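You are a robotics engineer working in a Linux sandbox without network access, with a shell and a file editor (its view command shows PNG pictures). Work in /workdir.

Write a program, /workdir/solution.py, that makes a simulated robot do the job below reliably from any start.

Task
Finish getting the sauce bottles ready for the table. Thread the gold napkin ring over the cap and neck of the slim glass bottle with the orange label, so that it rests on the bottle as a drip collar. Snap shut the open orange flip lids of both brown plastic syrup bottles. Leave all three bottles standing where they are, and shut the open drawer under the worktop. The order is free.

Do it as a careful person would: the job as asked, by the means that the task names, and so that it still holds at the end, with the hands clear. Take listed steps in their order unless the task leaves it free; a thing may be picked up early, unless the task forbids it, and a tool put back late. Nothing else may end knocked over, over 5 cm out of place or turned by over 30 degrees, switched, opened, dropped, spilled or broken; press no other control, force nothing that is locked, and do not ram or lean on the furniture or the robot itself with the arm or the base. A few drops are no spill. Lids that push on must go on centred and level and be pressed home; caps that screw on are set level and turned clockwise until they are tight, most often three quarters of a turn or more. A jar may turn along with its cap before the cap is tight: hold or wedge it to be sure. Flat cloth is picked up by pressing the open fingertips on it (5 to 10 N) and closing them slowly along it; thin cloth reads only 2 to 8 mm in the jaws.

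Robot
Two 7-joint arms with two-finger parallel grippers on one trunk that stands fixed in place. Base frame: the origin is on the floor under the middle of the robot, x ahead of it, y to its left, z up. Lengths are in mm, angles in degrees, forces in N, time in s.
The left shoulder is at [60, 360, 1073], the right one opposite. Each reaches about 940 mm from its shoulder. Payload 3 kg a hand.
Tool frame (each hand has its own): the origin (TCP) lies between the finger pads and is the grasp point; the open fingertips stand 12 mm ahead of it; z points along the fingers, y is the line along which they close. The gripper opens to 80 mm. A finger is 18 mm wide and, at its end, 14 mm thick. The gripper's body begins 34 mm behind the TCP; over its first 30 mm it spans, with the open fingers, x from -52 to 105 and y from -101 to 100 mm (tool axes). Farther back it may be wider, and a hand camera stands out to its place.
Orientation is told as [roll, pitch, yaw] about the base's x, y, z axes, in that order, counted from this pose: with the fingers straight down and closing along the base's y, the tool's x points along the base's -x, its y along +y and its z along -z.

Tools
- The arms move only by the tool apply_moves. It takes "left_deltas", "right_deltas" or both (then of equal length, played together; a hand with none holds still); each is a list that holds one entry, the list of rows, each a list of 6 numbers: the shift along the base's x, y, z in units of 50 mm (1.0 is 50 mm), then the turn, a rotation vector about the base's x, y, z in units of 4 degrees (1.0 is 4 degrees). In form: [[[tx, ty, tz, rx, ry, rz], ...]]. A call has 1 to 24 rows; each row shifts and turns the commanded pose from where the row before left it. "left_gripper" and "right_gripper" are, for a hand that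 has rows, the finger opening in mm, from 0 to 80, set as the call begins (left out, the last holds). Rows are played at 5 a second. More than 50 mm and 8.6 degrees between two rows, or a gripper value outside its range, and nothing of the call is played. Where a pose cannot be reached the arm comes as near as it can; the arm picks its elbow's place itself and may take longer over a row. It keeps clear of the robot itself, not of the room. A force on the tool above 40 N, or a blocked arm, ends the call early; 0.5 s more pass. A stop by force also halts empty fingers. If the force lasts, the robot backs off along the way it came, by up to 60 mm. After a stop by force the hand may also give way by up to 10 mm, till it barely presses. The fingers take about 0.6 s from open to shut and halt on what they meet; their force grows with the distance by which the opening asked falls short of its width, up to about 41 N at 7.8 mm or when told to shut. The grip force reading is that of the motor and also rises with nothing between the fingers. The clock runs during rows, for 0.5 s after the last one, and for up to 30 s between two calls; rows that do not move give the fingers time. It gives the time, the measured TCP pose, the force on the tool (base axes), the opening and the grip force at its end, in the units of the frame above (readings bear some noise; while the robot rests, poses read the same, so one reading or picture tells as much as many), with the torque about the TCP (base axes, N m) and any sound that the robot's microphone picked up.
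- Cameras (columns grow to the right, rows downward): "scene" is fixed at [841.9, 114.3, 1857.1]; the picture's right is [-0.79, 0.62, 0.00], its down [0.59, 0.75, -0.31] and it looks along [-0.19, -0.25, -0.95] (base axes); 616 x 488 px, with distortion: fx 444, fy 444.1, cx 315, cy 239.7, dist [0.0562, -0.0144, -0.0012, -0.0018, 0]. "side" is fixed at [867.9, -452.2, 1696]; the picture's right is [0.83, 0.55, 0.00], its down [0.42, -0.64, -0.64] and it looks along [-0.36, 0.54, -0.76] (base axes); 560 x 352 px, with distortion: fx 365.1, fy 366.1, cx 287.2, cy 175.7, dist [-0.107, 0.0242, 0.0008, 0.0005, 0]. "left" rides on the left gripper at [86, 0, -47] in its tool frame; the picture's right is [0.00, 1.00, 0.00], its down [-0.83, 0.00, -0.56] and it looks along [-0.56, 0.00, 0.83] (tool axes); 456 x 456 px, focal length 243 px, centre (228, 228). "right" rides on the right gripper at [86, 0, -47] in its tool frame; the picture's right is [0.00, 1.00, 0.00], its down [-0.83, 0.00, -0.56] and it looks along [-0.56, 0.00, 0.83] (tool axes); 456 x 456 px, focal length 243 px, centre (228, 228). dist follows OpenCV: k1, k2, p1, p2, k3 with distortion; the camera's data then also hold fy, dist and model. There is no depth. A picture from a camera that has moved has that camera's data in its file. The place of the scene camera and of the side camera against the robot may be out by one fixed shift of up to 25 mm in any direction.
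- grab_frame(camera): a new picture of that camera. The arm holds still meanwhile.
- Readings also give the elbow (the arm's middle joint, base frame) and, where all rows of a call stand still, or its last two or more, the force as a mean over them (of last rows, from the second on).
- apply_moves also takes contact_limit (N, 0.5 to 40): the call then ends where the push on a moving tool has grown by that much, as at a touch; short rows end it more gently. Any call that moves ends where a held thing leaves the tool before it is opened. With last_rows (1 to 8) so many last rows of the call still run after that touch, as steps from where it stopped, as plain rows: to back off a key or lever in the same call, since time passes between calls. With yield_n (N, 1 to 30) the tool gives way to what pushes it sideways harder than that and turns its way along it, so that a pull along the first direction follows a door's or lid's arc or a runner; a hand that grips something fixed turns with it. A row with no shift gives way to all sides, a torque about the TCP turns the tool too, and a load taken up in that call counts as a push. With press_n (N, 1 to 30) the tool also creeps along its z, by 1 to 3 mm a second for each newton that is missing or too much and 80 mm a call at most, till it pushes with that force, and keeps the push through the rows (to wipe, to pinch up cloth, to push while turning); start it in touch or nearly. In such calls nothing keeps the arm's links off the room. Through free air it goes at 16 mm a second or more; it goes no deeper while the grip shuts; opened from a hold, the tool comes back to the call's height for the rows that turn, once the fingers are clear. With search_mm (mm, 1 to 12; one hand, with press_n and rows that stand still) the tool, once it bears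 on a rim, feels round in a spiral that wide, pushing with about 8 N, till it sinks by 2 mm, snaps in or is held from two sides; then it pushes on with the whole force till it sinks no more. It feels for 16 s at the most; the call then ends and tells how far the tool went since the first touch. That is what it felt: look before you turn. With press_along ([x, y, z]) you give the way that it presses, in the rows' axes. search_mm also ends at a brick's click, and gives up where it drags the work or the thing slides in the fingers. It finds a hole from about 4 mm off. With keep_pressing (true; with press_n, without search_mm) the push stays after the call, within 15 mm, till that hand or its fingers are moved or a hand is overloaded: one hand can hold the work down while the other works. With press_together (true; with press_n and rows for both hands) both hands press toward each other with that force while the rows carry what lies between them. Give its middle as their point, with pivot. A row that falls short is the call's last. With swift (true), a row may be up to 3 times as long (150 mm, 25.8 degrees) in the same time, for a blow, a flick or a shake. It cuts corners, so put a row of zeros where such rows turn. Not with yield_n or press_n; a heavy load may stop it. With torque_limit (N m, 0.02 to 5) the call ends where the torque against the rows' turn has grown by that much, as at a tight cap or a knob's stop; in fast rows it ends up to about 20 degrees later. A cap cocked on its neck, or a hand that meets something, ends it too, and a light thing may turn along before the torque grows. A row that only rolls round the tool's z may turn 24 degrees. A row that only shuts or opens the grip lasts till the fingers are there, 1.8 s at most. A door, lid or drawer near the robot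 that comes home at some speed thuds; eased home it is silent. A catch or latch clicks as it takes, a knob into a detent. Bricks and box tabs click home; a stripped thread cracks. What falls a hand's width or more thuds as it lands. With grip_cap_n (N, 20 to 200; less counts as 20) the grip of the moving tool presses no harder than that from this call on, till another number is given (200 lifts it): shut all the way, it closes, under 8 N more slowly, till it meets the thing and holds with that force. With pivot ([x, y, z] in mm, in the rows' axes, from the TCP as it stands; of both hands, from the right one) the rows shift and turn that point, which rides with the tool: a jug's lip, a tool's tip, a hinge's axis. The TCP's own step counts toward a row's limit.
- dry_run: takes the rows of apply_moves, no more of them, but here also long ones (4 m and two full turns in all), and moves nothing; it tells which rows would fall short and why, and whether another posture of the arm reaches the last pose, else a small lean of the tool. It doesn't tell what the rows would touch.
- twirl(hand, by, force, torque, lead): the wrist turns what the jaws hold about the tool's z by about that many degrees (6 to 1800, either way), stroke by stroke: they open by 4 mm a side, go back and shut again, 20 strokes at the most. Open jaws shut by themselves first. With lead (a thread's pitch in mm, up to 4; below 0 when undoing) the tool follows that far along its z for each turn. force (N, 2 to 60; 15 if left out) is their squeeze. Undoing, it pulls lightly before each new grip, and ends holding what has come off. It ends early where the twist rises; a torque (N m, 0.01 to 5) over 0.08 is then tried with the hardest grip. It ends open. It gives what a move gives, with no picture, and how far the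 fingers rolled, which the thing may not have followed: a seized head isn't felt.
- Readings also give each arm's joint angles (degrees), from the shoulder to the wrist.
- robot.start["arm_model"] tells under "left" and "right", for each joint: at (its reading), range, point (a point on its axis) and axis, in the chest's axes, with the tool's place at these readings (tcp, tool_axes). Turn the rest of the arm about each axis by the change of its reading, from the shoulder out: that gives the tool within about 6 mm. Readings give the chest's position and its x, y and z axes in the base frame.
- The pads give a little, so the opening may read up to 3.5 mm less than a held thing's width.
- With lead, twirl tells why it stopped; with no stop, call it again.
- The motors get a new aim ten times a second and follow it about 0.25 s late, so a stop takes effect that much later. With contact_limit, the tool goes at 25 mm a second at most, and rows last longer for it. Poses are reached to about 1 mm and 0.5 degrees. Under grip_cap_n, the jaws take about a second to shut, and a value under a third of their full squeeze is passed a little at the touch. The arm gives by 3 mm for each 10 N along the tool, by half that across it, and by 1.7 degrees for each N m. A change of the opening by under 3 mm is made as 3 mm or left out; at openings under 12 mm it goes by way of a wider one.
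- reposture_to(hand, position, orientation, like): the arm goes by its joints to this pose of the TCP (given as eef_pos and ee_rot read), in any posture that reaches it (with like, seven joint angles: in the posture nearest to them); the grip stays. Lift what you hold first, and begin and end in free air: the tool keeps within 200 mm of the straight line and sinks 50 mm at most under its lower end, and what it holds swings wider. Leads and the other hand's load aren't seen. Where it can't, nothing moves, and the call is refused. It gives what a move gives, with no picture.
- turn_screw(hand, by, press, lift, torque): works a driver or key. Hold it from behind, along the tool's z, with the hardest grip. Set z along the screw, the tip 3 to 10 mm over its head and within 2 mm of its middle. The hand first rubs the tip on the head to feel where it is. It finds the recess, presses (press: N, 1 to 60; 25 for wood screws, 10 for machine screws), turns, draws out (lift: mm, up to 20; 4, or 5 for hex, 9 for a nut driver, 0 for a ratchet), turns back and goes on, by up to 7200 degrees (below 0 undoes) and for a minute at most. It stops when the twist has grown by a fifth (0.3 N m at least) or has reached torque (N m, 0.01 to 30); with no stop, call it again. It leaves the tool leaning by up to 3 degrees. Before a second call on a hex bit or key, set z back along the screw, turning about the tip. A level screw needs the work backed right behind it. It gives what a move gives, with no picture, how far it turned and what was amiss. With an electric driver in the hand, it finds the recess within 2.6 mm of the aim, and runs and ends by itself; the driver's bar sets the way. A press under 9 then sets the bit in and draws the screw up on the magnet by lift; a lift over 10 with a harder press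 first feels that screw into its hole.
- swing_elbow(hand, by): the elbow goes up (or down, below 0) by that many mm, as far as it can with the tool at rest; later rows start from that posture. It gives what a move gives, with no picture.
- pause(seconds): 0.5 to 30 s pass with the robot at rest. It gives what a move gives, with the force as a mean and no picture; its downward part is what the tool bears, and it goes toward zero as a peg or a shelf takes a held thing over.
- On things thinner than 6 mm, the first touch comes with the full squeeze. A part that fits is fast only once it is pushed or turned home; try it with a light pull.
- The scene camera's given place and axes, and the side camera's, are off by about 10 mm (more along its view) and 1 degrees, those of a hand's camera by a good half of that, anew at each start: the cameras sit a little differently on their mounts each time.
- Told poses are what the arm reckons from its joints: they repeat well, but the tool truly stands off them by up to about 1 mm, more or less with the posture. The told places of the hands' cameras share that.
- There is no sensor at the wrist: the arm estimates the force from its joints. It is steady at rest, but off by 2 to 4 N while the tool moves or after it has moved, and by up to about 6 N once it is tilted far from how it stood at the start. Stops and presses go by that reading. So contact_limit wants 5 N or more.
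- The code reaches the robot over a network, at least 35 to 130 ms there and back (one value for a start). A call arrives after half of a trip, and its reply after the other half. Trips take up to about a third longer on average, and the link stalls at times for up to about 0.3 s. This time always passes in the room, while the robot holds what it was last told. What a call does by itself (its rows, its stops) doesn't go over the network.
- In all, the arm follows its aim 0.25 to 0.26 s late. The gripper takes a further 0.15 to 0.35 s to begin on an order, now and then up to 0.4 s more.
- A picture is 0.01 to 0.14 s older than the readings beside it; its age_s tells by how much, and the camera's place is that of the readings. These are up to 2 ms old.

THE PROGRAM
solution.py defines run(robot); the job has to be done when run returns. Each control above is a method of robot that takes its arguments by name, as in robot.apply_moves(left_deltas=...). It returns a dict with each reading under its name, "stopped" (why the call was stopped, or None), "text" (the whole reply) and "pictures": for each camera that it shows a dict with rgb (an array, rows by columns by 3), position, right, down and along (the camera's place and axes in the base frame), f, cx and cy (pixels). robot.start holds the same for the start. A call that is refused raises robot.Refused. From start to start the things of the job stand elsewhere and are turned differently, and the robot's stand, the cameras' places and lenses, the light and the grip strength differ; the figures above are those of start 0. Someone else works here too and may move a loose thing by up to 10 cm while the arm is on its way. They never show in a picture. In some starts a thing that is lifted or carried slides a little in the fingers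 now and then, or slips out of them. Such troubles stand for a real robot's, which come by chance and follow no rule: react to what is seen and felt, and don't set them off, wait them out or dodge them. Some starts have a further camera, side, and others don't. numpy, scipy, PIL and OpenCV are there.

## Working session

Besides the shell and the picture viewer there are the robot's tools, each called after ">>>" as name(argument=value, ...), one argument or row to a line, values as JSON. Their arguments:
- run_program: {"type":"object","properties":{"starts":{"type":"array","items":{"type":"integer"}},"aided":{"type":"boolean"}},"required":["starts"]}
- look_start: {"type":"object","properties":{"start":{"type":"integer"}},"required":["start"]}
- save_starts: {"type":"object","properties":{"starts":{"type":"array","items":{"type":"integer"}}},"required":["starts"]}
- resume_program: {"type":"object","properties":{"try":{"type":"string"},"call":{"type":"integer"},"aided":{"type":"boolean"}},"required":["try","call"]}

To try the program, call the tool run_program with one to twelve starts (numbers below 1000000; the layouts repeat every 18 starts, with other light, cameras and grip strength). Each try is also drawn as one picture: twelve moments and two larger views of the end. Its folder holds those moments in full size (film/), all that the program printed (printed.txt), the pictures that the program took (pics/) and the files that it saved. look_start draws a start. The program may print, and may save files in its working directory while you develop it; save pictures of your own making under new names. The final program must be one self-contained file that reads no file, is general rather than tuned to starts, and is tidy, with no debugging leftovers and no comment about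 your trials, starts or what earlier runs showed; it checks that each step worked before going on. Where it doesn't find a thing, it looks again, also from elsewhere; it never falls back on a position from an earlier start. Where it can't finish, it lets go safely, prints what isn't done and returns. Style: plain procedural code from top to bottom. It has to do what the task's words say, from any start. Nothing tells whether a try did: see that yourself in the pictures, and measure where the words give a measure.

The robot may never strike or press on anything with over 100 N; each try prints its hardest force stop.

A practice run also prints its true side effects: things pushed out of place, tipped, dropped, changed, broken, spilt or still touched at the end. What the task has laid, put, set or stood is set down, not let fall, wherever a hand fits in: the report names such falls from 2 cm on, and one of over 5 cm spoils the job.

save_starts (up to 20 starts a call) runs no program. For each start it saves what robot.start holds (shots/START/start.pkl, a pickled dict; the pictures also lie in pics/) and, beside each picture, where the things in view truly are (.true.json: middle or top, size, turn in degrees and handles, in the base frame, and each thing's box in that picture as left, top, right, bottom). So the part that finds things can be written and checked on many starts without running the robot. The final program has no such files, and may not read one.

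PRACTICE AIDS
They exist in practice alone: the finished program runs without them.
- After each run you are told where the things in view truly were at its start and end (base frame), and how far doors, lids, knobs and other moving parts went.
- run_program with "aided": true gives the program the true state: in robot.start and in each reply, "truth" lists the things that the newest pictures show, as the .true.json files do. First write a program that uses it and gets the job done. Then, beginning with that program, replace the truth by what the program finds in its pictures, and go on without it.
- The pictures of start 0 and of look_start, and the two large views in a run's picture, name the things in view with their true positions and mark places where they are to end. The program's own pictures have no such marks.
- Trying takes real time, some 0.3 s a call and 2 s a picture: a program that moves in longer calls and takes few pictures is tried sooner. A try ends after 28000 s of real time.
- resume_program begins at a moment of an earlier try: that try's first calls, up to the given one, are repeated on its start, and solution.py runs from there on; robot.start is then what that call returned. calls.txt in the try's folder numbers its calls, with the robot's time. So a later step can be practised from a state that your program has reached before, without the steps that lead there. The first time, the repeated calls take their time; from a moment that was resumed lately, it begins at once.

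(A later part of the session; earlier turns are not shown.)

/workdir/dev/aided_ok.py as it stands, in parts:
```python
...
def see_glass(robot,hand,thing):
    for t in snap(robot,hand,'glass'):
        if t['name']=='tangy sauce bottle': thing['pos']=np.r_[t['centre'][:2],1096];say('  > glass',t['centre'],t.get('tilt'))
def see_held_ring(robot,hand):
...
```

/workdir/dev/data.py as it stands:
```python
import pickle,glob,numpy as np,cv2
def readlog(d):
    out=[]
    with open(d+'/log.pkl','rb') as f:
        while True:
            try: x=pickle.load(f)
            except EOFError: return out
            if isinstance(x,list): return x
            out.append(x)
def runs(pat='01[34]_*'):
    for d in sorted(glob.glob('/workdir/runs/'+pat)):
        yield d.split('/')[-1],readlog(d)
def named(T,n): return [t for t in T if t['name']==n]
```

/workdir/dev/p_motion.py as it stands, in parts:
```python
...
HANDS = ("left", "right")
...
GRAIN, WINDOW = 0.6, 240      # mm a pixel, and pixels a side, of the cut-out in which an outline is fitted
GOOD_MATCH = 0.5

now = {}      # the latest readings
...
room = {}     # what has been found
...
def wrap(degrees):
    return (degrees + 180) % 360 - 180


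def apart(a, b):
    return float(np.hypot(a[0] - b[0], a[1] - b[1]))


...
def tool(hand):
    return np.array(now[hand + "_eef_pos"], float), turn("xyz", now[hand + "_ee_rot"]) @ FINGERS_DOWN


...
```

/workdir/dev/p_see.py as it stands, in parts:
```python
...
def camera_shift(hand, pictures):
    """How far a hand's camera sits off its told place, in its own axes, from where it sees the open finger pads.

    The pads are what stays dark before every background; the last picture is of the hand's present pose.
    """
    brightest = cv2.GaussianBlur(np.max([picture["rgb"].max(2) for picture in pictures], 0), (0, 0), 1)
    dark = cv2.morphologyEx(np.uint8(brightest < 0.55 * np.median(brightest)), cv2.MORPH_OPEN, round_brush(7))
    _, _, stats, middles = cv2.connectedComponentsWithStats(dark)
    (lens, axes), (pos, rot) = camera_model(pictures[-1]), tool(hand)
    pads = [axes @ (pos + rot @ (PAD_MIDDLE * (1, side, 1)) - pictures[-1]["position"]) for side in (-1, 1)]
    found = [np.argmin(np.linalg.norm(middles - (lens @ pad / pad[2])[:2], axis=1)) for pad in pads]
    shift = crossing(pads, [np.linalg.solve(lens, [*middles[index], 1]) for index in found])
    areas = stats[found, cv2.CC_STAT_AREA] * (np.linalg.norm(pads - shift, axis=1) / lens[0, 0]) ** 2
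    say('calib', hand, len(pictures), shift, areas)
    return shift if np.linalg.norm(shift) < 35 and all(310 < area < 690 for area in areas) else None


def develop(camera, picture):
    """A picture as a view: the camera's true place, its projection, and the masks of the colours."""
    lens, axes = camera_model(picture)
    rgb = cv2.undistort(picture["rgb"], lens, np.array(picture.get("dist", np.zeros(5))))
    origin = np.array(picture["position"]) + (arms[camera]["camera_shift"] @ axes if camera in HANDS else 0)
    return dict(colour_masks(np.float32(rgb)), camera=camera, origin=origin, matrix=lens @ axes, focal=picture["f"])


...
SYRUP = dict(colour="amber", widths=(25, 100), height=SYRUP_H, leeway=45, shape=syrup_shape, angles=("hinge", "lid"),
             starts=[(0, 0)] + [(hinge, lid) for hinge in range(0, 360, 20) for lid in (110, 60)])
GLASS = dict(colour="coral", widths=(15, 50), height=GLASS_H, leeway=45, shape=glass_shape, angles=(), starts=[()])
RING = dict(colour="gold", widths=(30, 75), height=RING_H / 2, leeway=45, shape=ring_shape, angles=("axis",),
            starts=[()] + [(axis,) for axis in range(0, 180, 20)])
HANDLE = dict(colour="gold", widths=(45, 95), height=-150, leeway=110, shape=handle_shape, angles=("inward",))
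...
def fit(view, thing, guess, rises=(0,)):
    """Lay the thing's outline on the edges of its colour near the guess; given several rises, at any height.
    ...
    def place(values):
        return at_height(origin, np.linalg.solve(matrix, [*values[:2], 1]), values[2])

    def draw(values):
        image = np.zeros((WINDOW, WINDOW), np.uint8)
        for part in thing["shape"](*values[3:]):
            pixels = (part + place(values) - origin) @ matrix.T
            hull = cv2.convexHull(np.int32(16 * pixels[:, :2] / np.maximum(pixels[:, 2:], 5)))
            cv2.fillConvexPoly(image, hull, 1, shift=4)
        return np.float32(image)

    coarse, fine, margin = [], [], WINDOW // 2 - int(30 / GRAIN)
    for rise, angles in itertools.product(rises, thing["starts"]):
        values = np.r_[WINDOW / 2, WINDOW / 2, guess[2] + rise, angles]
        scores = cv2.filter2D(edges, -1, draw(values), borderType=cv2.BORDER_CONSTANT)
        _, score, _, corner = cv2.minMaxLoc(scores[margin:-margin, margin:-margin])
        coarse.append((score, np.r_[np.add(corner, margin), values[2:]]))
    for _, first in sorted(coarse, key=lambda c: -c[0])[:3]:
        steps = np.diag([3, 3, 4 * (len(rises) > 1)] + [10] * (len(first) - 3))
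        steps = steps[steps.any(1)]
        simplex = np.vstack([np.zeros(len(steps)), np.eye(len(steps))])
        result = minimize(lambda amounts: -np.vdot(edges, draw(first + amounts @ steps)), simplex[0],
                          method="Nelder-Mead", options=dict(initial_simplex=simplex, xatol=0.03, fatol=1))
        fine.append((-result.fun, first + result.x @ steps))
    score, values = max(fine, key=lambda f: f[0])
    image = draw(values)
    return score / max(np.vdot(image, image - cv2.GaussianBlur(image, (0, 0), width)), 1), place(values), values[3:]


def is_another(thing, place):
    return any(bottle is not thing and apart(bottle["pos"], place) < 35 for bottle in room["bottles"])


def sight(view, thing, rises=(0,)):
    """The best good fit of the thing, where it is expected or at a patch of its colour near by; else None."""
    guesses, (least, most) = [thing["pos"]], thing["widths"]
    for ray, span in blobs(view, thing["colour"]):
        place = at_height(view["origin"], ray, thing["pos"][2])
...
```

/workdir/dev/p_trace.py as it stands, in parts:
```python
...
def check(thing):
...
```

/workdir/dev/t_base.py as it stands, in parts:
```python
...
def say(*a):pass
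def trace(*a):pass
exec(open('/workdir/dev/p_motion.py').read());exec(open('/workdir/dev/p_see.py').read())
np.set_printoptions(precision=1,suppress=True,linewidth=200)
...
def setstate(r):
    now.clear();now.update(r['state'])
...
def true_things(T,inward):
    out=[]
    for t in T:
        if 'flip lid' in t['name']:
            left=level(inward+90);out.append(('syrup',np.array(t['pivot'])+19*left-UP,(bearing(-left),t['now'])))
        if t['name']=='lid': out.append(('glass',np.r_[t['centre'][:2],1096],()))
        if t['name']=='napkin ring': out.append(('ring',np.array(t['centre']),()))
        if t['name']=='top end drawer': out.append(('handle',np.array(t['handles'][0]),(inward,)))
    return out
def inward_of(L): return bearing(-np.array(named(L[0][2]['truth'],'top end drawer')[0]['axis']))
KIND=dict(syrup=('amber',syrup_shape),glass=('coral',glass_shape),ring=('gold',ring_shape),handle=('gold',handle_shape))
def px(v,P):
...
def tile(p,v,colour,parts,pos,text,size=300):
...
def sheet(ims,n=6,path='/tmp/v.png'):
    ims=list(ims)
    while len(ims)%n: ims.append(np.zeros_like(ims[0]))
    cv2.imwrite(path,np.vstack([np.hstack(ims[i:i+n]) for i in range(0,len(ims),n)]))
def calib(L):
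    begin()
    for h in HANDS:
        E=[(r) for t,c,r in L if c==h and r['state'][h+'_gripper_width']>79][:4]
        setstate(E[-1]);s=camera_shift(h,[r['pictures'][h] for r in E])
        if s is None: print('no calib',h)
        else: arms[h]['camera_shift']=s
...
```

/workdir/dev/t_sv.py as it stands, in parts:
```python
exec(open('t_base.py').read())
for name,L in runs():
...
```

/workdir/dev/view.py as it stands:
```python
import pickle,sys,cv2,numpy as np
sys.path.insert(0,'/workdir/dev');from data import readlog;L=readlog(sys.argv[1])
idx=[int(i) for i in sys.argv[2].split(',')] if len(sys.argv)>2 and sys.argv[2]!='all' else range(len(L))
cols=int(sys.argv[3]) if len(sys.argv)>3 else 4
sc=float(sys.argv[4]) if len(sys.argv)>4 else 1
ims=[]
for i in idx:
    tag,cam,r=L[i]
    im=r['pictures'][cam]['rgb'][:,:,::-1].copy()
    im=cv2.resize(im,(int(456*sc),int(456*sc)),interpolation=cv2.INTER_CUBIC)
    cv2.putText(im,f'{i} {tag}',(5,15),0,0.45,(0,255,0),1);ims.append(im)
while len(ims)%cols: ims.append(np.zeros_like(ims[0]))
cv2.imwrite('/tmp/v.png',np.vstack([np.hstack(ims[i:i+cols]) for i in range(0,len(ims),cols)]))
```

```bash
cd /workdir; grep calib runs/015_start11/trace.txt; grep -v "^   [lr] \|^  *pic" runs/015_start0/trace.txt | cut -c1-250 | head -50; python3 dev/view.py runs/015_start11 4,5,6,7,8,9,10,11,12,1 5 0.8
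```

```text
calib left 2 [-4.3, -5.9, 1.5] [514.4, 603.7]
calib left 3 [-3.8, -5.9, 2.5] [516.1, 600.9]
calib left 4 [-4.4, -6.1, 1.9] [516.9, 602.5]
calib right 2 [-8.7, 6.8, 10.0] [3501.6, 803.5]
calib right 3 [-4.5, 0.7, 15.8] [723.9, 735.1]
calib right 4 [-4.7, -0.7, 16.1] [598.4, 745.4]
calib right 5 [-5.3, -1.0, 15.6] [598.5, 746.6]
calib right 6 [-5.5, -0.8, 15.8] [596.4, 741.1]
calib right 7 [-5.1, -0.8, 15.6] [594.8, 742.7]
calib left 2 [-6.6, -0.3, -8.1] [425.9, 521.6]
calib left 3 [-6.5, -0.3, -7.7] [421.8, 517.4]
calib left 4 [-6.3, -0.4, -8.3] [419.8, 517.8]
calib right 2 [3.9, -2.7, 1.2] [556.7, 482.7]
calib right 3 [3.3, -2.8, 1.3] [555.8, 486.9]
calib right 4 [3.7, -2.6, 1.4] [556.0, 483.3]
likely syrup | 215 [822.7, 172.6, 1077.2] [270.1, 108.5] | 205 [820.9, -202.7, 1077.6] [270.3, 106.6]
   ERR flip lid [2.7, -12.4, 1.2] [0.1, -1.5]
   sight syrup | 73 [820.0, 185.9, 1067.9] [269.9, 109.7]
   sight syrup | 76 [820.0, 181.9, 1069.3] [269.7, 110.8]
   ERR flip lid [-0.3, -1.3, 1.4] [-0.3, 0.8]
top 911.4 [911.4]
likely syrup | 205 [820.9, -202.7, 1077.6] [270.3, 106.6]
   ERR flip lid [-9.1, -7.7, 1.6] [0.3, -3.4]
   sight syrup | 76 [829.7, -191.8, 1065.8] [269.9, 109.8]
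   sight syrup | 77 [830.9, -195.0, 1069.4] [271.9, 112.0]
   ERR flip lid [-0.1, 0.7, -1.4] [1.9, 2.0]
top 910.0 [911.4, 908.6]
likely glass | 229 [709.6, 24.9, 1080.7] []
   ERR tangy sauce bottle [1.6, -2.1, -15.3] 0
   sight glass | 79 [703.4, 35.5, 1066.9] []
   sight glass | 79 [710.8, 23.6, 1071.9] []
   ERR tangy sauce bottle [-0.8, 0.7, 0.3] 0
top 910.3 [911.4, 908.6, 910.3]
likely handle | 218 [480.4, -259.0, 814.3] [0.4] | 147 [630.4, 457.0, 795.9] [-24.0] | 133 [630.3, 382.6, 796.2] [-26.1]
   ERR top end drawer [2.4, -1.0, 2.3] 0.4
   sight handle | 65 [465.9, -253.8, 838.6] [-0.0]
   sight handle | 68 [468.0, -260.7, 828.2] [0.1]
   ERR top end drawer [-0.8, 0.3, 1.0] 0.1
travel 134.0
   sight handle | 61 [617.9, -257.6, 813.0] [0.5]
   ERR top end drawer [-0.1, 0.4, 1.0] 0.5
lid plan left -9.1 40 56.2 [13.8, 23.9, -1.4, 96.8, -5.3, 19.4, -172.1]
   sight syrup | 76 [820.3, 183.5, 1076.3] [270.5, 107.9] | 75 [820.6, 183.5, 1076.3] [270.4, 108.4]
   ERR flip lid [0.3, -1.5, 0.3] [0.5, -2.1]
   sight syrup | 75 [819.5, 183.6, 1076.3] [269.4, 107.6]
   ERR flip lid [-0.5, -1.4, 0.3] [-0.6, -2.4]
pressed 12 True [-2.4, 1.2, 7.4] [817.9, 192.0, 1100.5] None
   sight syrup | 39 [820.1, 183.3, 1076.3] [89.9, 126.5]
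lid plan left -9.1 40 55.9 [13.8, 23.9, -1.4, 96.9, -5.3, 19.4, -172.1]
   sight syrup | 39 [820.4, 182.0, 1076.3] [85.9, 166.6]
   sight syrup | 32 [816.7, 189.6, 1076.3] [130.8, 120.1]
likely syrup | 198 [819.5, 185.3, 1072.3] [91.0, -1.5]
   ERR flip lid [-0.5, 0.3, -3.7] [-0.6, -1.5]
   sight syrup | 76 [820.3, 187.9, 1060.5] [268.0, 27.1]
   sight syrup | 70 [820.4, 180.4, 1064.0] [22.0, -7.1]
   ERR flip lid [-0.4, -0.6, 2.9] [-0.6, 27.1]
lid plan left -9.0 40 56.1 [13.7, 23.9, -1.4, 96.9, -5.3, 19.4, -172.1]
   sight syrup | 40 [820.6, 181.8, 1076.3] [90.8, 152.8]
   sight syrup | 33 [816.8, 189.2, 1076.3] [144.4, 134.6]
```

View /tmp/v.png

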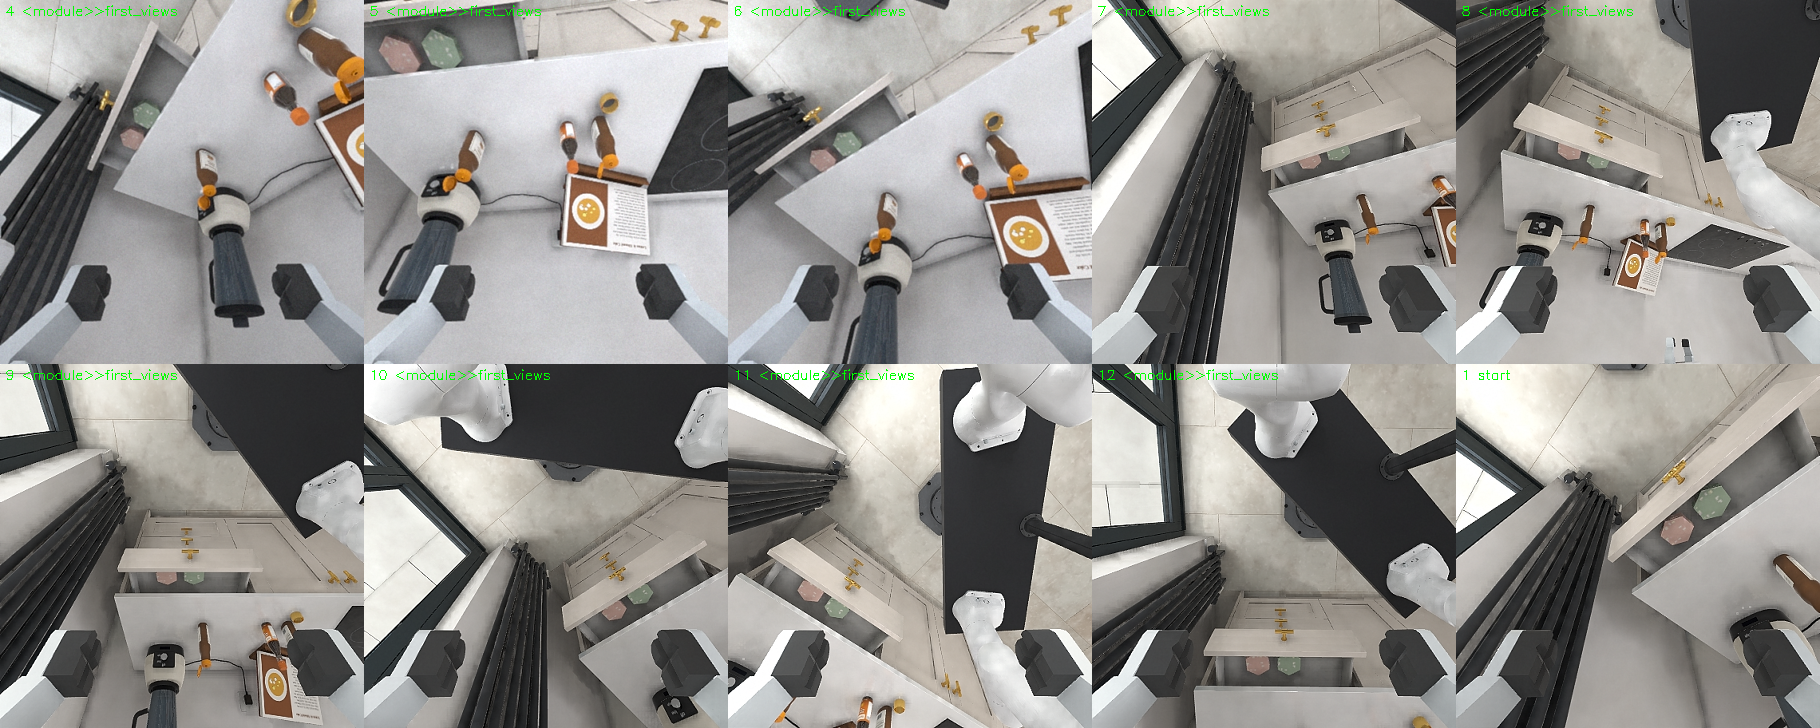

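```bash
cd /workdir/dev; python3 - <<'E'
s=open('p_see.py').read()
s=s.replace('''    areas = stats[found, cv2.CC_STAT_AREA] * (np.linalg.norm(pads - shift, axis=1) / lens[0, 0]) ** 2
''','''    offsets = pads - shift
    areas = stats[found, cv2.CC_STAT_AREA] * offsets[:, 2] ** 3 / np.linalg.norm(offsets, axis=1) / lens[0, 0] ** 2
''')
s=s.replace('''starts=[(0, 0)] + [(hinge, lid) for hinge in range(0, 360, 20) for lid in (110, 60)])''','''starts=[(hinge, lid) for hinge in range(0, 360, 24) for lid in (110, 60, 0)])''')
a=s.index('    def draw(values):');b=s.index('def is_another')
s=s[:a]+'''    def draw(values):
        """The shape's silhouette, and what a perfect match of it would score."""
        image = np.zeros((WINDOW, WINDOW), np.uint8)
        for part in thing["shape"](*values[3:]):
            pixels = (part + place(values) - origin) @ matrix.T
            hull = cv2.convexHull(np.int32(16 * pixels[:, :2] / np.maximum(pixels[:, 2:], 5)))
            cv2.fillConvexPoly(image, hull, 1, shift=4)
        image = np.float32(image)
        return image, max(np.vdot(image, image - cv2.GaussianBlur(image, (0, 0), width)), 1)

    def misfit(values):
        image, perfect = draw(values)
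        return OUTLINE_COST * perfect - np.vdot(edges, image)

    coarse, fine, margin = [], [], WINDOW // 2 - int(30 / GRAIN)
    for rise, angles in itertools.product(rises, thing["starts"]):
        values = np.r_[WINDOW / 2, WINDOW / 2, guess[2] + rise, angles]
        image, perfect = draw(values)
        scores = cv2.filter2D(edges, -1, image, borderType=cv2.BORDER_CONSTANT)
        _, score, _, corner = cv2.minMaxLoc(scores[margin:-margin, margin:-margin])
        coarse.append((OUTLINE_COST * perfect - score, np.r_[np.add(corner, margin), values[2:]]))
    for _, first in sorted(coarse, key=lambda c: c[0])[:4]:
        steps = np.diag([3, 3, 4 * (len(rises) > 1)] + [10] * (len(first) - 3))
        steps = steps[steps.any(1)]
        simplex = np.vstack([np.zeros(len(steps)), np.eye(len(steps))])
        result = minimize(lambda amounts: misfit(first + amounts @ steps), simplex[0], method="Nelder-Mead",
                          options=dict(initial_simplex=simplex, xatol=0.03, fatol=1))
        fine.append(first + result.x @ steps)
    values = min(fine, key=misfit)
    image, perfect = draw(values)
    return np.vdot(edges, image) / perfect, place(values), values[3:]


'''+s[b:]
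open('p_see.py','w').write(s)
m=open('p_motion.py').read()
m=m.replace('GOOD_MATCH = 0.5\n','OUTLINE_COST, GOOD_MATCH = 0.3, 0.5     # shares of a perfect match: what any outline costs, and what is believed\n')
open('p_motion.py','w').write(m)
t=open('t_base.py').read()
t=t.replace("def trace(*a):pass","def trace(*a):pass\ndef check(*a):pass").replace("if t['name']=='lid'","if t['name']=='tangy sauce bottle'").replace("KIND=dict(syrup=('amber',syrup_shape),glass=('coral',glass_shape),ring=('gold',ring_shape),handle=('gold',handle_shape))","KIND=dict(syrup=SYRUP,glass=GLASS,ring=RING,handle=HANDLE);room['bottles']=[]")
open('t_base.py','w').write(t)
E
cat > t_see.py <<'E'
exec(open('t_base.py').read())
AR=[]
def say(*a):
    if a[0]=='calib': AR.extend(a[-1])
rng=np.random.default_rng(0);R={};ims=[]
for name,L in runs():
    calib(L);inward=inward_of(L);HANDLE['starts']=[(inward+10+c,) for c in range(-30,31,15)]
    for i,(tag,cam,r) in enumerate(L[:-3]):
        if cam not in HANDS or tag=='start': continue
        setstate(r);p=r['pictures'][cam];v=develop(cam,p)
        T=[t for t in true_things(r['truth'],inward) if t[0]==tag or (tag=='held' and t[0]=='ring')]
        if not T: continue
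        kind,pos,ang=min(T,key=lambda t:apart(t[1],tool(cam)[0]))
        if apart(pos,tool(cam)[0])>170: continue
        t0=time.time()
        if tag=='held': f=fit(v,dict(RING,starts=[()]),tool(cam)[0]+tool(cam)[1]@[-2,0,8],range(-24,9,4))
        else: f=sight(v,dict(KIND[kind],pos=pos+np.r_[rng.normal(0,8,2),0]))
        key=tag+('shut' if kind=='syrup' and ang[1]<20 else '')
        if f is None: print('miss',name,i,key);ims.append(tile(p,v,KIND[kind]['colour'],[],pos,'%s %d'%(name[4:],i)));continue
        e=np.r_[f[0],f[1]-pos,(wrap(f[2]-np.array(ang)).tolist()+[0,0])[:2] if len(ang)==len(f[2]) else (99,99),time.time()-t0]
        if key=='syrupshut': e[4]=0
        R.setdefault(key,[]).append(e)
        if np.abs(e[1:4]).max()>3.5 or np.abs(e[4:6]).max()>9: print(name,i,key,e);ims.append(tile(p,v,KIND[kind]['colour'],KIND[kind]['shape'](*f[2]),f[1],'%s %d %.2f'%(name[4:],i,f[0])))
np.set_printoptions(precision=2)
for k,e in R.items(): e=np.array(e);print(k,len(e),'min match %.2f'%e[:,0].min(),'mean',e.mean(0),'sd',e.std(0))
print('areas',min(AR),max(AR))
if ims: sheet(ims[:24])
E
python3 t_see.py
```

```text
no calib left
no calib right
013_start11 4 handle [ 0.5 -5.1 -1.7  0.   0.3  0.   0.3]
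miss 013_start11 5 handle
miss 013_start11 6 handle
miss 013_start11 7 handle
013_start11 8 syrup [ 0.8 -1.6 -5.9  0.   0.7 -0.3  0.7]
013_start11 9 syrup [ 0.7 -3.  -6.   0.   1.4 -1.6  0.8]
013_start11 10 syrup [ 0.6 -4.7 -6.2  0.   4.1 -2.5  0.7]
013_start11 11 syrupshut [ 0.8 -2.4 -6.1  0.   0.  -7.9  0.4]
013_start11 12 syrup [ 0.8  4.  -5.4  0.   0.5  0.3  0.7]
013_start11 13 syrup [ 0.7  2.5 -5.6  0.   1.2 -0.9  0.7]
013_start11 14 syrup [ 0.7  1.6 -6.7  0.   0.  -1.4  0.7]
013_start11 15 syrupshut [ 0.8  4.2 -6.4  0.   0.  -7.9  0.4]
013_start11 16 ring [ 0.8  3.6 -6.6  0.   0.   0.   0.1]
013_start11 17 ring [ 0.8  3.9 -8.1  0.   0.   0.   0.1]
013_start11 18 ring [ 0.8  2.6 -7.8  0.   0.   0.   0.1]
013_start11 19 ring [ 0.8  2.7 -9.   0.   0.   0.   0.1]
013_start11 20 held [ 0.8  2.2 -7.4  3.   0.   0.   0.1]
013_start11 21 held [ 0.9  2.1 -7.9  1.8  0.   0.   0.1]
013_start11 22 held [ 0.9  3.  -7.2  2.3  0.   0.   0.1]
013_start11 23 held [ 0.8  2.6 -7.4  2.   0.   0.   0.2]
013_start11 24 held [ 0.9  0.5 -7.3  2.8  0.   0.   0.1]
013_start11 25 glass [ 0.6  0.9 -7.   0.   0.   0.   0. ]
013_start11 26 held [ 0.8  1.2 -7.4  1.9  0.   0.   0.1]
no calib left
no calib right
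013_start13 4 handle [ 0.6  4.5 -5.7  0.   0.1  0.   0.2]
miss 013_start13 5 handle
miss 013_start13 6 handle
miss 013_start13 7 handle
013_start13 8 syrup [   0.5   22.   -24.6    0.  -173.1   24.1    0.7]
miss 013_start13 9 syrup
miss 013_start13 10 syrup
miss 013_start13 11 syrupshut
013_start13 12 syrup [   0.5   23.7  -22.2    0.  -173.2   21.3    0.4]
miss 013_start13 13 syrup
miss 013_start13 14 syrup
miss 013_start13 15 syrupshut
013_start13 16 ring [ 0.6  3.7 -4.4  0.   0.   0.   0.2]
miss 013_start13 17 ring
miss 013_start13 18 ring
miss 013_start13 19 ring
013_start13 20 held [  0.8   1.5  -3.9 -19.7   0.    0.    0.1]
013_start13 21 held [  0.8   1.6  -4.5 -20.4   0.    0.    0.1]
013_start13 22 held [  0.9   0.5  -4.6 -20.8   0.    0.    0.1]
013_start13 23 held [  0.9   0.9  -4.1 -20.4   0.    0.    0.1]
013_start13 24 held [  0.9   2.2  -4.3 -20.1   0.    0.    0.1]
miss 013_start13 25 glass
013_start13 26 held [  0.8   1.8  -4.9 -21.2   0.    0.    0.2]
no calib left
no calib right
013_start2 4 handle [ 0.7 -5.8  2.4  0.  -0.5  0.   0.5]
013_start2 5 handle [ 0.6 -4.7  1.7  0.   0.2  0.   0.2]
013_start2 6 handle [ 0.6 -3.9 -0.   0.   0.4  0.   0.2]
013_start2 7 handle [ 0.6 -5.6  0.2  0.  -0.7  0.   0.4]
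013_start2 8 syrup [ 0.8  5.4  6.1  0.   1.3 -0.7  0.7]
013_start2 9 syrup [ 0.7  5.2  6.2  0.   2.  -1.8  0.7]
miss 013_start2 10 syrup
013_start2 11 syrupshut [ 0.8  5.1  6.   0.   0.  -6.3  0.8]
013_start2 12 syrup [ 0.8  2.9  7.5  0.   1.  -1.4  0.7]
013_start2 13 syrup [ 0.7  1.8  7.8  0.   1.  -1.5  0.4]
013_start2 14 syrup [ 0.7  2.6  6.2  0.   0.5 -3.2  0.7]
013_start2 15 syrupshut [ 0.8  2.5  7.7  0.   0.  -7.1  0.4]
013_start2 16 ring [0.8 1.  8.2 0.  0.  0.  0.1]
013_start2 17 ring [0.8 0.7 7.8 0.  0.  0.  0.1]
013_start2 18 ring [0.8 0.7 7.8 0.  0.  0.  0.1]
013_start2 19 ring [0.7 0.9 7.7 0.  0.  0.  0.3]
013_start2 20 held [0.9 1.1 8.  3.1 0.  0.  0.1]
013_start2 21 held [0.9 0.6 7.4 3.3 0.  0.  0.1]
013_start2 22 held [0.9 0.6 7.9 2.6 0.  0.  0.1]
013_start2 23 held [ 0.9 -0.2  7.8  3.   0.   0.   0.1]
no calib left
no calib right
013_start3 4 handle [ 0.6  1.7 -3.7  0.  -0.5  0.   0.3]
013_start3 5 handle [ 0.5  1.8 -5.2  0.   0.1  0.   0.2]
013_start3 7 handle [ 0.6  6.9 -5.6  0.   0.9  0.   0.3]
013_start3 8 syrup [ 0.7 -3.6  2.6  0.   0.9  0.6  0.7]
013_start3 9 syrup [ 0.8 -3.9  5.2  0.   0.7 -1.3  0.4]
013_start3 10 syrup [ 0.8 -5.2  5.9  0.  -0.9 -2.   0.3]
013_start3 11 syrupshut [ 0.8 -3.7  4.2  0.   0.  -5.1  0.4]
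013_start3 12 syrup [ 0.5  3.   4.8  0.   1.1 -7.2  0.7]
miss 013_start3 13 syrup
013_start3 14 syrup [  0.5   4.3  -3.4   0.    0.2 -24.9   0.7]
miss 013_start3 15 syrupshut
013_start3 16 ring [ 0.8 -6.8 -1.4  0.   0.   0.   0.1]
013_start3 17 ring [ 0.8 -6.6  0.3  0.   0.   0.   0.1]
013_start3 18 ring [ 0.7 -6.8  1.9  0.   0.   0.   0.1]
013_start3 19 ring [ 0.5 -7.5  0.1  0.   0.   0.   0.1]
013_start3 20 held [ 0.9 -5.8  2.5  6.2  0.   0.   0.1]
013_start3 21 held [ 0.9 -6.   2.3  5.4  0.   0.   0.1]
013_start3 22 held [ 0.9 -6.2  2.2  4.9  0.   0.   0.1]
013_start3 23 held [ 0.9 -5.9  2.   5.1  0.   0.   0.1]
013_start3 24 held [ 0.9 -6.8  3.6  4.4  0.   0.   0.1]
miss 013_start3 25 glass
013_start3 26 held [ 0.9 -6.8  3.3  4.6  0.   0.   0.1]
no calib left
no calib right
miss 013_start5 14 syrup
013_start5 20 held [ 0.7 -2.6 -0.7 -4.6  0.   0.   0.1]
013_start5 21 held [ 0.7 -2.4 -1.6 -4.5  0.   0.   0.1]
013_start5 22 held [ 0.7 -2.8 -1.6 -5.4  0.   0.   0.1]
013_start5 23 held [ 0.8 -3.3 -2.  -6.4  0.   0.   0.1]
013_start5 24 held [ 0.8 -3.8 -0.3 -6.3  0.   0.   0.1]
miss 013_start5 25 glass
013_start5 26 held [ 0.8 -3.2 -0.1 -5.7  0.   0.   0.1]
no calib left
no calib right
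013_start6 5 handle [ 0.5  4.5 -1.3  0.   1.5  0.   0.2]
013_start6 6 handle [0.5 6.  1.9 0.  0.7 0.  0.2]
013_start6 7 handle [ 0.5 11.1 -0.8  0.   1.5  0.   0.2]
013_start6 8 syrup [ 0.8 -4.  -3.1  0.   0.2  1.3  0.7]
013_start6 9 syrup [ 0.8 -5.1 -0.6  0.   0.9 -0.2  0.7]
013_start6 10 syrup [ 0.8 -6.9 -0.6  0.  -0.7 -1.2  0.3]
013_start6 11 syrupshut [ 0.8 -4.8 -2.1  0.   0.  -9.7  0.3]
013_start6 12 syrup [   0.6    6.3  -36.     0.  -179.6   30.1    0.7]
miss 013_start6 13 syrup
013_start6 14 syrup [  0.5   7.5 -13.4   0.   -0.9 -28.9   0.7]
miss 013_start6 15 syrupshut
013_start6 16 ring [ 0.7  5.9 -7.   0.   0.   0.   0.1]
miss 013_start6 17 ring
miss 013_start6 18 ring
miss 013_start6 19 ring
013_start6 20 held [  0.9   6.3  -6.7 -12.3   0.    0.    0.1]
013_start6 21 held [  0.9   6.2  -6.9 -13.2   0.    0.    0.1]
013_start6 22 held [  0.9   6.   -6.5 -13.7   0.    0.    0.1]
013_start6 23 held [  0.9   6.4  -6.5 -13.    0.    0.    0.1]
013_start6 24 held [  0.9   5.4  -7.8 -13.    0.    0.    0.1]
miss 013_start6 25 glass
013_start6 26 held [  0.9   6.   -7.1 -13.3   0.    0.    0.1]
no calib left
no calib right
013_start8 4 handle [ 0.6 -3.5  5.8  0.  -0.3  0.   0.4]
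013_start8 5 handle [ 0.5 -3.5  3.6  0.  -1.7  0.   0.3]
013_start8 6 handle [ 0.5 -1.2  4.3  0.  -0.3  0.   0.1]
013_start8 7 handle [ 0.5  0.5  5.4  0.  -2.1  0.   0.2]
013_start8 12 syrup [ 0.7  2.6  6.7  0.  -0.6 -4.5  0.7]
013_start8 14 syrup [ 0.6  3.9  4.3  0.  -1.4 -1.5  0.3]
013_start8 15 syrupshut [ 0.6  2.4  6.6  0.   0.  -0.2  0.3]
013_start8 19 ring [ 0.5  0.1 -1.2  0.  99.  99.   0.3]
013_start8 20 held [0.7 1.1 0.2 8.3 0.  0.  0.1]
013_start8 21 held [ 0.7  0.8 -0.4  6.1  0.   0.   0.1]
013_start8 22 held [0.8 1.1 0.2 6.8 0.  0.  0.2]
013_start8 23 held [ 0.8  1.6 -0.5  7.3  0.   0.   0.1]
013_start8 24 held [ 0.8 -0.2 -0.8  6.6  0.   0.   0.1]
013_start8 26 held [ 0.8  0.3 -1.3  7.4  0.   0.   0.1]
no calib left
no calib right
014_start0 4 handle [0.6 2.2 6.8 0.  0.4 0.  0.3]
014_start0 5 handle [ 0.7  0.7  5.2  0.  -0.   0.   0.4]
014_start0 6 handle [ 0.7 -2.1  6.8  0.   0.2  0.   0.2]
014_start0 7 syrup [ 0.7 -3.1  3.7  0.   0.8 -0.7  0.4]
014_start0 9 syrup [ 0.7 -4.4  3.7  0.  -0.7 -1.6  0.8]
014_start0 10 syrupshut [  0.7  -3.4   3.5   0.    0.  -13.7   0.4]
014_start0 11 syrup [ 0.6 -0.4 -5.5  0.   0.3 -5.6  0.8]
014_start0 12 syrup [ 0.6 -0.7 -7.4  0.   0.6 -3.4  0.8]
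014_start0 13 syrup [  0.6   1.1 -11.7   0.    2.6  -6.7   0.7]
014_start0 14 syrupshut [ 0.5 -0.7 -5.   0.   0.  -4.7  0.4]
miss 014_start0 15 glass
miss 014_start0 16 glass
014_start0 17 ring [ 0.7  0.3 -8.3  0.   0.   0.   0.2]
014_start0 18 ring [ 0.7  1.1 -8.2  0.   0.   0.   0.1]
014_start0 19 ring [ 0.6  0.8 -8.   0.   0.   0.   0.2]
014_start0 20 ring [ 0.5  0.2 -6.9  0.   0.   0.   0.1]
014_start0 21 held [ 0.9  0.5 -6.9 -5.7  0.   0.   0.2]
014_start0 22 held [ 0.9 -1.3 -6.9 -6.6  0.   0.   0.2]
014_start0 23 held [ 0.9 -2.  -7.1 -6.9  0.   0.   0.2]
miss 014_start0 24 glass
014_start0 25 held [ 0.9 -2.7 -6.9 -6.6  0.   0.   0.2]
no calib left
no calib right
014_start1 4 handle [ 0.6 -4.   2.6  0.   1.1  0.   0.4]
014_start1 5 handle [ 0.7 -5.4  1.7  0.   0.4  0.   0.2]
014_start1 6 handle [ 0.7 -8.8  2.8  0.   0.6  0.   0.2]
014_start1 7 syrup [ 0.7 -4.4  0.5  0.   0.2 -2.8  0.8]
014_start1 8 syrup [ 0.6 -3.8 -1.   0.   0.9 -2.8  0.4]
miss 014_start1 9 syrup
014_start1 10 syrupshut [ 0.6 -4.3 -0.   0.   0.  -1.6  0.8]
014_start1 11 syrup [ 0.6  3.5 -0.9  0.   0.3 -4.4  0.7]
014_start1 12 syrup [ 0.6  2.9 -3.5  0.   0.9 -5.2  0.8]
miss 014_start1 13 syrup
miss 014_start1 15 glass
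014_start1 17 ring [ 0.7 -3.9 -0.5  0.   0.   0.   0.1]
014_start1 18 ring [ 0.8 -3.7 -1.3  0.   0.   0.   0.3]
014_start1 19 ring [ 0.8 -3.5 -1.7  0.   0.   0.   0.3]
014_start1 20 ring [ 0.8 -3.6 -2.   0.   0.   0.   0.1]
014_start1 22 held [ 0.8 -3.6 -1.4 -0.6  0.   0.   0.1]
014_start1 23 held [ 0.9 -3.8 -2.5 -2.   0.   0.   0.1]
miss 014_start1 24 glass
014_start1 25 held [ 0.9 -4.1 -1.9 -1.8  0.   0.   0.1]
no calib left
no calib right
miss 014_start10 15 glass
no calib left
no calib right
014_start12 6 handle [ 0.6  3.9 -2.2  0.  -0.1  0.   0.2]
014_start12 7 syrup [ 0.6  8.5  1.7  0.   0.9 -5.6  0.7]
014_start12 8 syrup [ 0.5  7.4 -0.2  0.   3.2 -2.4  0.4]
014_start12 9 syrup [ 0.6  8.4 -4.9  0.   5.4 -8.2  0.3]
014_start12 10 syrupshut [ 0.6  7.6  1.5  0.   0.  -5.2  0.3]
014_start12 14 syrupshut [  0.7  -1.4  -1.3   0.    0.  -25.1   0.4]
no calib left
no calib right
014_start14 4 handle [  0.5 -14.9   5.    0.   -0.2   0.    0.3]
014_start14 5 handle [  0.5 -12.1   7.2   0.   -0.6   0.    0.2]
014_start14 6 handle [  0.6 -13.2   5.4   0.    0.8   0.    0.2]
014_start14 7 syrup [ 0.7  4.4 -3.4  0.   1.  -1.   0.7]
014_start14 8 syrup [ 0.7  4.7 -3.5  0.   1.1 -2.3  0.6]
014_start14 9 syrup [ 0.7  4.6 -2.8  0.  -0.5 -1.9  0.3]
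014_start14 10 syrupshut [ 0.7  4.2 -3.2  0.   0.  -6.7  0.4]
014_start14 11 syrup [   0.6    7.8   -8.3    0.  -174.1 -112.1    0.7]
014_start14 12 syrup [ 0.6  8.1 -3.6  0.   1.6  5.9  0.3]
014_start14 13 syrup [  0.6   7.   -6.9   0.  177.8 -98.    0.3]
014_start14 14 syrupshut [ 0.8  8.2 -6.6  0.   0.  13.4  0.6]
014_start14 15 glass [  0.7   7.3 -11.3   0.    0.    0.    0. ]
014_start14 16 glass [ 0.8  3.7 -8.8  0.   0.   0.   0. ]
014_start14 17 ring [ 0.7  1.2 -8.8  0.   0.   0.   0.4]
014_start14 18 ring [ 0.5  0.6 -6.3  0.   0.   0.   0.1]
miss 014_start14 19 ring
miss 014_start14 20 ring
014_start14 21 held [ 0.9 -0.1 -7.9 15.2  0.   0.   0.2]
014_start14 22 held [ 0.9  1.6 -7.6 14.9  0.   0.   0.2]
014_start14 23 held [ 0.9  3.  -6.9 15.1  0.   0.   0.2]
014_start14 24 glass [ 0.8  6.  -9.6  0.   0.   0.   0. ]
014_start14 25 held [ 0.9  3.2 -6.8 15.3  0.   0.   0.2]
no calib left
no calib right
014_start15 7 syrup [ 0.7  7.3 -3.3  0.   1.  -3.   0.6]
014_start15 8 syrup [ 0.6  7.2 -4.   0.   0.6 -4.3  0.6]
014_start15 9 syrup [ 0.7  8.  -3.8  0.  -1.2 -3.3  0.6]
014_start15 10 syrupshut [ 0.7  7.5 -2.4  0.   0.  -2.9  0.3]
miss 014_start15 15 glass
014_start15 16 glass [ 0.6  8.1 -0.2  0.   0.   0.   0. ]
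014_start15 17 ring [ 0.8  7.  -0.2  0.   0.   0.   0.3]
014_start15 18 ring [0.8 7.4 0.3 0.  0.  0.  0.1]
014_start15 19 ring [0.8 7.7 0.4 0.  0.  0.  0.1]
014_start15 20 ring [0.8 7.9 0.3 0.  0.  0.  0.1]
014_start15 21 held [0.9 8.5 1.5 1.5 0.  0.  0.1]
014_start15 22 held [ 0.9  7.9 -0.2  0.6  0.   0.   0.1]
014_start15 23 held [ 0.9  7.8 -1.2  1.2  0.   0.   0.1]
014_start15 24 glass [ 0.5  6.5 -1.1  0.   0.   0.   0. ]
014_start15 25 held [ 0.9  8.8 -0.7  1.3  0.   0.   0.1]
no calib left
no calib right
014_start16 4 handle [0.6 3.6 3.3 0.  0.  0.  0.2]
014_start16 7 syrup [ 0.8 -6.  -0.3  0.   0.3  6.   0.7]
014_start16 8 syrup [ 0.8 -6.5  2.8  0.  -0.   2.3  0.3]
014_start16 9 syrup [ 0.8 -9.8  5.3  0.  -0.3  2.7  0.7]
014_start16 10 syrupshut [ 0.8 -6.6  1.3  0.   0.   5.7  0.7]
miss 014_start16 12 syrup
014_start16 13 syrup [  0.6  -1.1  -6.    0.    3.3 -23.9   0.7]
miss 014_start16 14 syrupshut
014_start16 15 glass [ 0.7 -5.8 -0.2  0.   0.   0.   0. ]
014_start16 16 glass [ 0.8 -7.2 -0.9  0.   0.   0.   0. ]
014_start16 17 ring [ 0.7 -7.5 -2.3  0.   0.   0.   0.3]
014_start16 18 ring [ 0.7 -7.8 -4.   0.   0.   0.   0.3]
miss 014_start16 19 ring
014_start16 20 ring [ 0.7 -7.4 -2.   0.   0.   0.   0.1]
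014_start16 21 ring [ 0.7 -7.6 -1.1  0.   0.   0.   0.1]
014_start16 22 ring [ 0.7 -7.9 -2.8  0.   0.   0.   0.2]
014_start16 23 ring [ 0.6 -7.7 -5.5  0.   0.   0.   0.1]
miss 014_start16 24 ring
014_start16 25 held [ 0.7 -7.1 -3.   9.   0.   0.   0.2]
014_start16 26 held [ 0.7 -7.4 -2.2  8.2  0.   0.   0.1]
014_start16 27 held [ 0.7 -7.3 -2.   8.4  0.   0.   0.1]
014_start16 28 glass [ 0.8 -6.4 -0.9  0.   0.   0.   0. ]
014_start16 29 held [ 0.7 -7.2 -2.   8.7  0.   0.   0.1]
no calib left
no calib right
014_start17 4 handle [ 0.6  3.8 -1.2  0.  -0.3  0.   0.2]
014_start17 5 handle [ 0.7  3.6 -2.2  0.   0.1  0.   0.3]
014_start17 9 syrup [  0.5  -4.5 -13.8   0.   72.5 -41.6   0.7]
014_start17 11 syrup [ 0.6 -1.2  5.1  0.   0.7 -6.8  0.3]
014_start17 13 syrup [  0.5  -0.7  -0.6   0.    4.3 -24.9   0.4]
014_start17 14 syrupshut [ 0.5 -0.7  5.3  0.   0.  -4.8  0.6]
miss 014_start17 15 glass
miss 014_start17 16 glass
miss 014_start17 20 ring
014_start17 21 held [ 0.9  1.1  5.1 -6.4  0.   0.   0.1]
014_start17 22 held [ 0.9  0.7  4.7 -7.4  0.   0.   0.1]
014_start17 23 held [ 0.9  1.1  4.9 -7.2  0.   0.   0.1]
miss 014_start17 24 glass
014_start17 25 held [ 0.9  1.4  5.4 -6.6  0.   0.   0.1]
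no calib left
no calib right
014_start4 4 handle [ 0.6  8.6 -3.3  0.   0.3  0.   0.2]
014_start4 5 handle [ 0.5 10.4  0.2  0.  -1.1  0.   0.2]
014_start4 6 handle [ 0.5 16.2  0.9  0.  -1.2  0.   0.3]
014_start4 7 syrup [ 0.7 -8.6  0.5  0.   0.4 -1.1  0.4]
014_start4 8 syrup [ 0.7 -8.1  0.   0.   1.8 -2.5  0.8]
014_start4 9 syrup [ 0.7 -8.   0.6  0.  -0.  -1.4  0.7]
014_start4 10 syrupshut [  0.7  -8.2  -0.1   0.    0.  -15.3   0.7]
014_start4 11 syrup [  0.6  -0.7 -32.    0.  179.7  26.5   0.7]
miss 014_start4 12 syrup
miss 014_start4 13 syrup
miss 014_start4 14 syrupshut
miss 014_start4 15 glass
miss 014_start4 16 glass
miss 014_start4 19 ring
miss 014_start4 22 ring
miss 014_start4 23 ring
miss 014_start4 24 ring
014_start4 25 held [  0.9   1.   -1.6 -12.3   0.    0.    0.1]
014_start4 26 held [  0.9   0.5  -2.2 -12.4   0.    0.    0.1]
014_start4 27 held [  0.9   0.7  -1.7 -13.4   0.    0.    0.1]
miss 014_start4 28 glass
014_start4 29 held [  0.9   0.5  -1.5 -12.4   0.    0.    0.1]
no calib left
no calib right
014_start7 6 handle [ 0.5  0.9  4.3  0.  -0.9  0.   0.2]
014_start7 7 syrup [ 0.8 -7.8 -2.2  0.   0.4 -1.   0.7]
014_start7 8 syrup [ 0.7 -8.8 -1.4  0.   0.  -1.9  0.4]
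014_start7 9 syrup [ 0.7 -8.7 -2.3  0.  -0.3 -2.4  0.7]
014_start7 10 syrupshut [ 0.8 -8.6 -2.2  0.   0.  -0.7  0.3]
014_start7 11 syrup [ 0.8  1.1 -3.7  0.  -0.2  0.4  0.7]
014_start7 16 glass [ 0.7 -0.5 -4.3  0.   0.   0.   0. ]
014_start7 20 ring [ 0.7 -4.5 -1.5  0.   0.   0.   0.1]
014_start7 21 held [ 0.8 -2.9 -2.2  3.9  0.   0.   0.1]
014_start7 23 held [ 0.9 -1.4 -2.9  3.5  0.   0.   0.1]
no calib left
no calib right
014_start9 4 handle [ 0.5  6.6 -0.4  0.  -0.1  0.   0.2]
miss 014_start9 5 handle
miss 014_start9 6 handle
014_start9 7 syrup [ 0.7 -7.  -4.3  0.   1.3  3.5  0.7]
014_start9 8 syrup [ 0.8 -6.6 -0.2  0.   0.2  0.2  0.7]
014_start9 9 syrup [ 0.8 -8.9  1.8  0.  -1.3 -0.1  0.7]
014_start9 10 syrupshut [ 0.8 -6.9 -2.3  0.   0.   2.8  0.4]
014_start9 11 syrup [   0.5    4.4  -24.1    0.  -179.7   19.4    0.3]
miss 014_start9 12 syrup
miss 014_start9 13 syrup
miss 014_start9 14 syrupshut
014_start9 15 glass [ 0.7 -5.8 -3.1  0.   0.   0.   0. ]
014_start9 16 glass [ 0.8 -7.  -3.3  0.   0.   0.   0. ]
014_start9 17 ring [ 0.7 -7.8 -7.7  0.   0.   0.   0.3]
014_start9 18 ring [ 0.7 -7.7 -6.   0.   0.   0.   0.1]
014_start9 19 ring [ 0.6 -7.8 -6.7  0.   0.   0.   0.1]
miss 014_start9 20 ring
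014_start9 21 held [ 0.7 -6.2 -3.6  8.8  0.   0.   0.1]
014_start9 22 held [ 0.7 -6.8 -3.9  8.7  0.   0.   0.2]
014_start9 23 held [ 0.7 -6.7 -2.7  7.9  0.   0.   0.1]
014_start9 24 glass [ 0.8 -6.4 -3.2  0.   0.   0.   0. ]
014_start9 25 held [ 0.7 -7.8 -2.6  7.3  0.   0.   0.1]
handle 53 min match 0.51 mean [0.59 0.19 0.87 0.   0.04 0.   0.24] sd [0.05 5.67 3.1  0.   0.79 0.   0.09]
syrup 93 min match 0.51 mean [ 0.67  0.37 -2.17  0.   -4.38 -4.26  0.59] sd [ 0.09  5.73  7.54  0.   48.9  17.61  0.17]
syrupshut 29 min match 0.53 mean [ 0.69 -0.21  0.06  0.    0.   -4.49  0.44] sd [0.1  4.57 3.77 0.   0.   6.68 0.15]
ring 64 min match 0.50 mean [ 0.71 -1.07 -1.64  0.    1.55  1.55  0.17] sd [ 0.1   4.14  4.16  0.   12.28 12.28  0.06]
held 84 min match 0.66 mean [ 0.83 -0.47 -1.79 -1.14  0.    0.    0.14] sd [0.07 4.03 4.14 8.93 0.   0.   0.01]
glass 22 min match 0.50 mean [ 0.67 -0.47 -2.65  0.    0.    0.    0.02] sd [0.12 4.68 3.52 0.   0.   0.   0.01]
areas 253.58690660611023 297.6582182622897
```

```bash
cd /workdir/dev; sed -i 's/310 < area < 690/230 < area < 325/' p_see.py; python3 t_see.py | tail -40
```

```text
013_start2 4 handle [ 0.7 -4.8  1.6  0.  -0.6  0.   0.5]
013_start2 7 handle [ 0.6 -4.5  0.2  0.  -1.7  0.   0.4]
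013_start2 15 syrupshut [  0.8   0.2  -0.1   0.    0.  -15.6   0.4]
013_start3 15 syrupshut [  0.7   0.8   0.4   0.    0.  -10.4   0.3]
miss 013_start3 25 glass
013_start5 14 syrup [   0.5    6.4   -1.8    0.   170.  -111.6    0.4]
013_start8 4 handle [ 0.6  0.4  3.9  0.  -0.3  0.   0.5]
013_start8 11 syrupshut [ 0.7 -0.2  1.   0.   0.  -9.5  0.4]
miss 014_start0 9 syrup
014_start1 13 syrup [   0.6    0.9   -5.2    0.   151.  -112.7    0.4]
miss 014_start1 15 glass
014_start10 10 syrupshut [  0.7  -0.5   1.    0.    0.  -12.6   0.4]
miss 014_start10 15 glass
014_start12 14 syrupshut [  0.7   0.7  -1.    0.    0.  -19.8   0.4]
014_start14 10 syrupshut [ 0.7 -0.3 -0.2  0.   0.  -9.4  0.4]
miss 014_start14 15 glass
miss 014_start15 15 glass
miss 014_start16 19 ring
miss 014_start17 13 syrup
014_start4 10 syrupshut [  0.7  -1.3   0.4   0.    0.  -10.7   0.3]
014_start7 10 syrupshut [  0.7   0.4   0.5   0.    0.  -10.1   0.3]
014_start7 17 ring [ 0.8  4.3 -0.7  0.   0.   0.   0.3]
014_start9 10 syrupshut [  0.7  -1.3  -1.3   0.    0.  -10.3   0.4]
014_start9 17 ring [ 0.7 -1.3 -4.1  0.   0.   0.   0.1]
handle 61 min match 0.55 mean [ 0.59 -0.27  0.04  0.   -0.08  0.    0.25] sd [0.02 1.65 1.32 0.   0.73 0.   0.09]
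syrup 106 min match 0.53 mean [ 0.71  0.38 -0.15  0.    3.45 -4.49  0.61] sd [ 0.05  1.08  1.11  0.   21.85 14.96  0.19]
syrupshut 36 min match 0.65 mean [ 0.71  0.24  0.06  0.    0.   -5.98  0.44] sd [0.03 0.82 0.81 0.   0.   4.37 0.16]
ring 79 min match 0.61 mean [ 0.8   0.04 -0.36  0.    0.    0.    0.17] sd [0.05 0.93 1.17 0.   0.   0.   0.06]
held 84 min match 0.66 mean [ 0.83 -0.18 -0.11  0.66  0.    0.    0.14] sd [0.06 0.69 0.95 1.07 0.   0.   0.01]
glass 34 min match 0.50 mean [ 0.57  0.08 -0.3   0.    0.    0.    0.03] sd [0.04 1.16 1.19 0.   0.   0.   0.01]
areas 253.58690660611023 297.6582182622897
```

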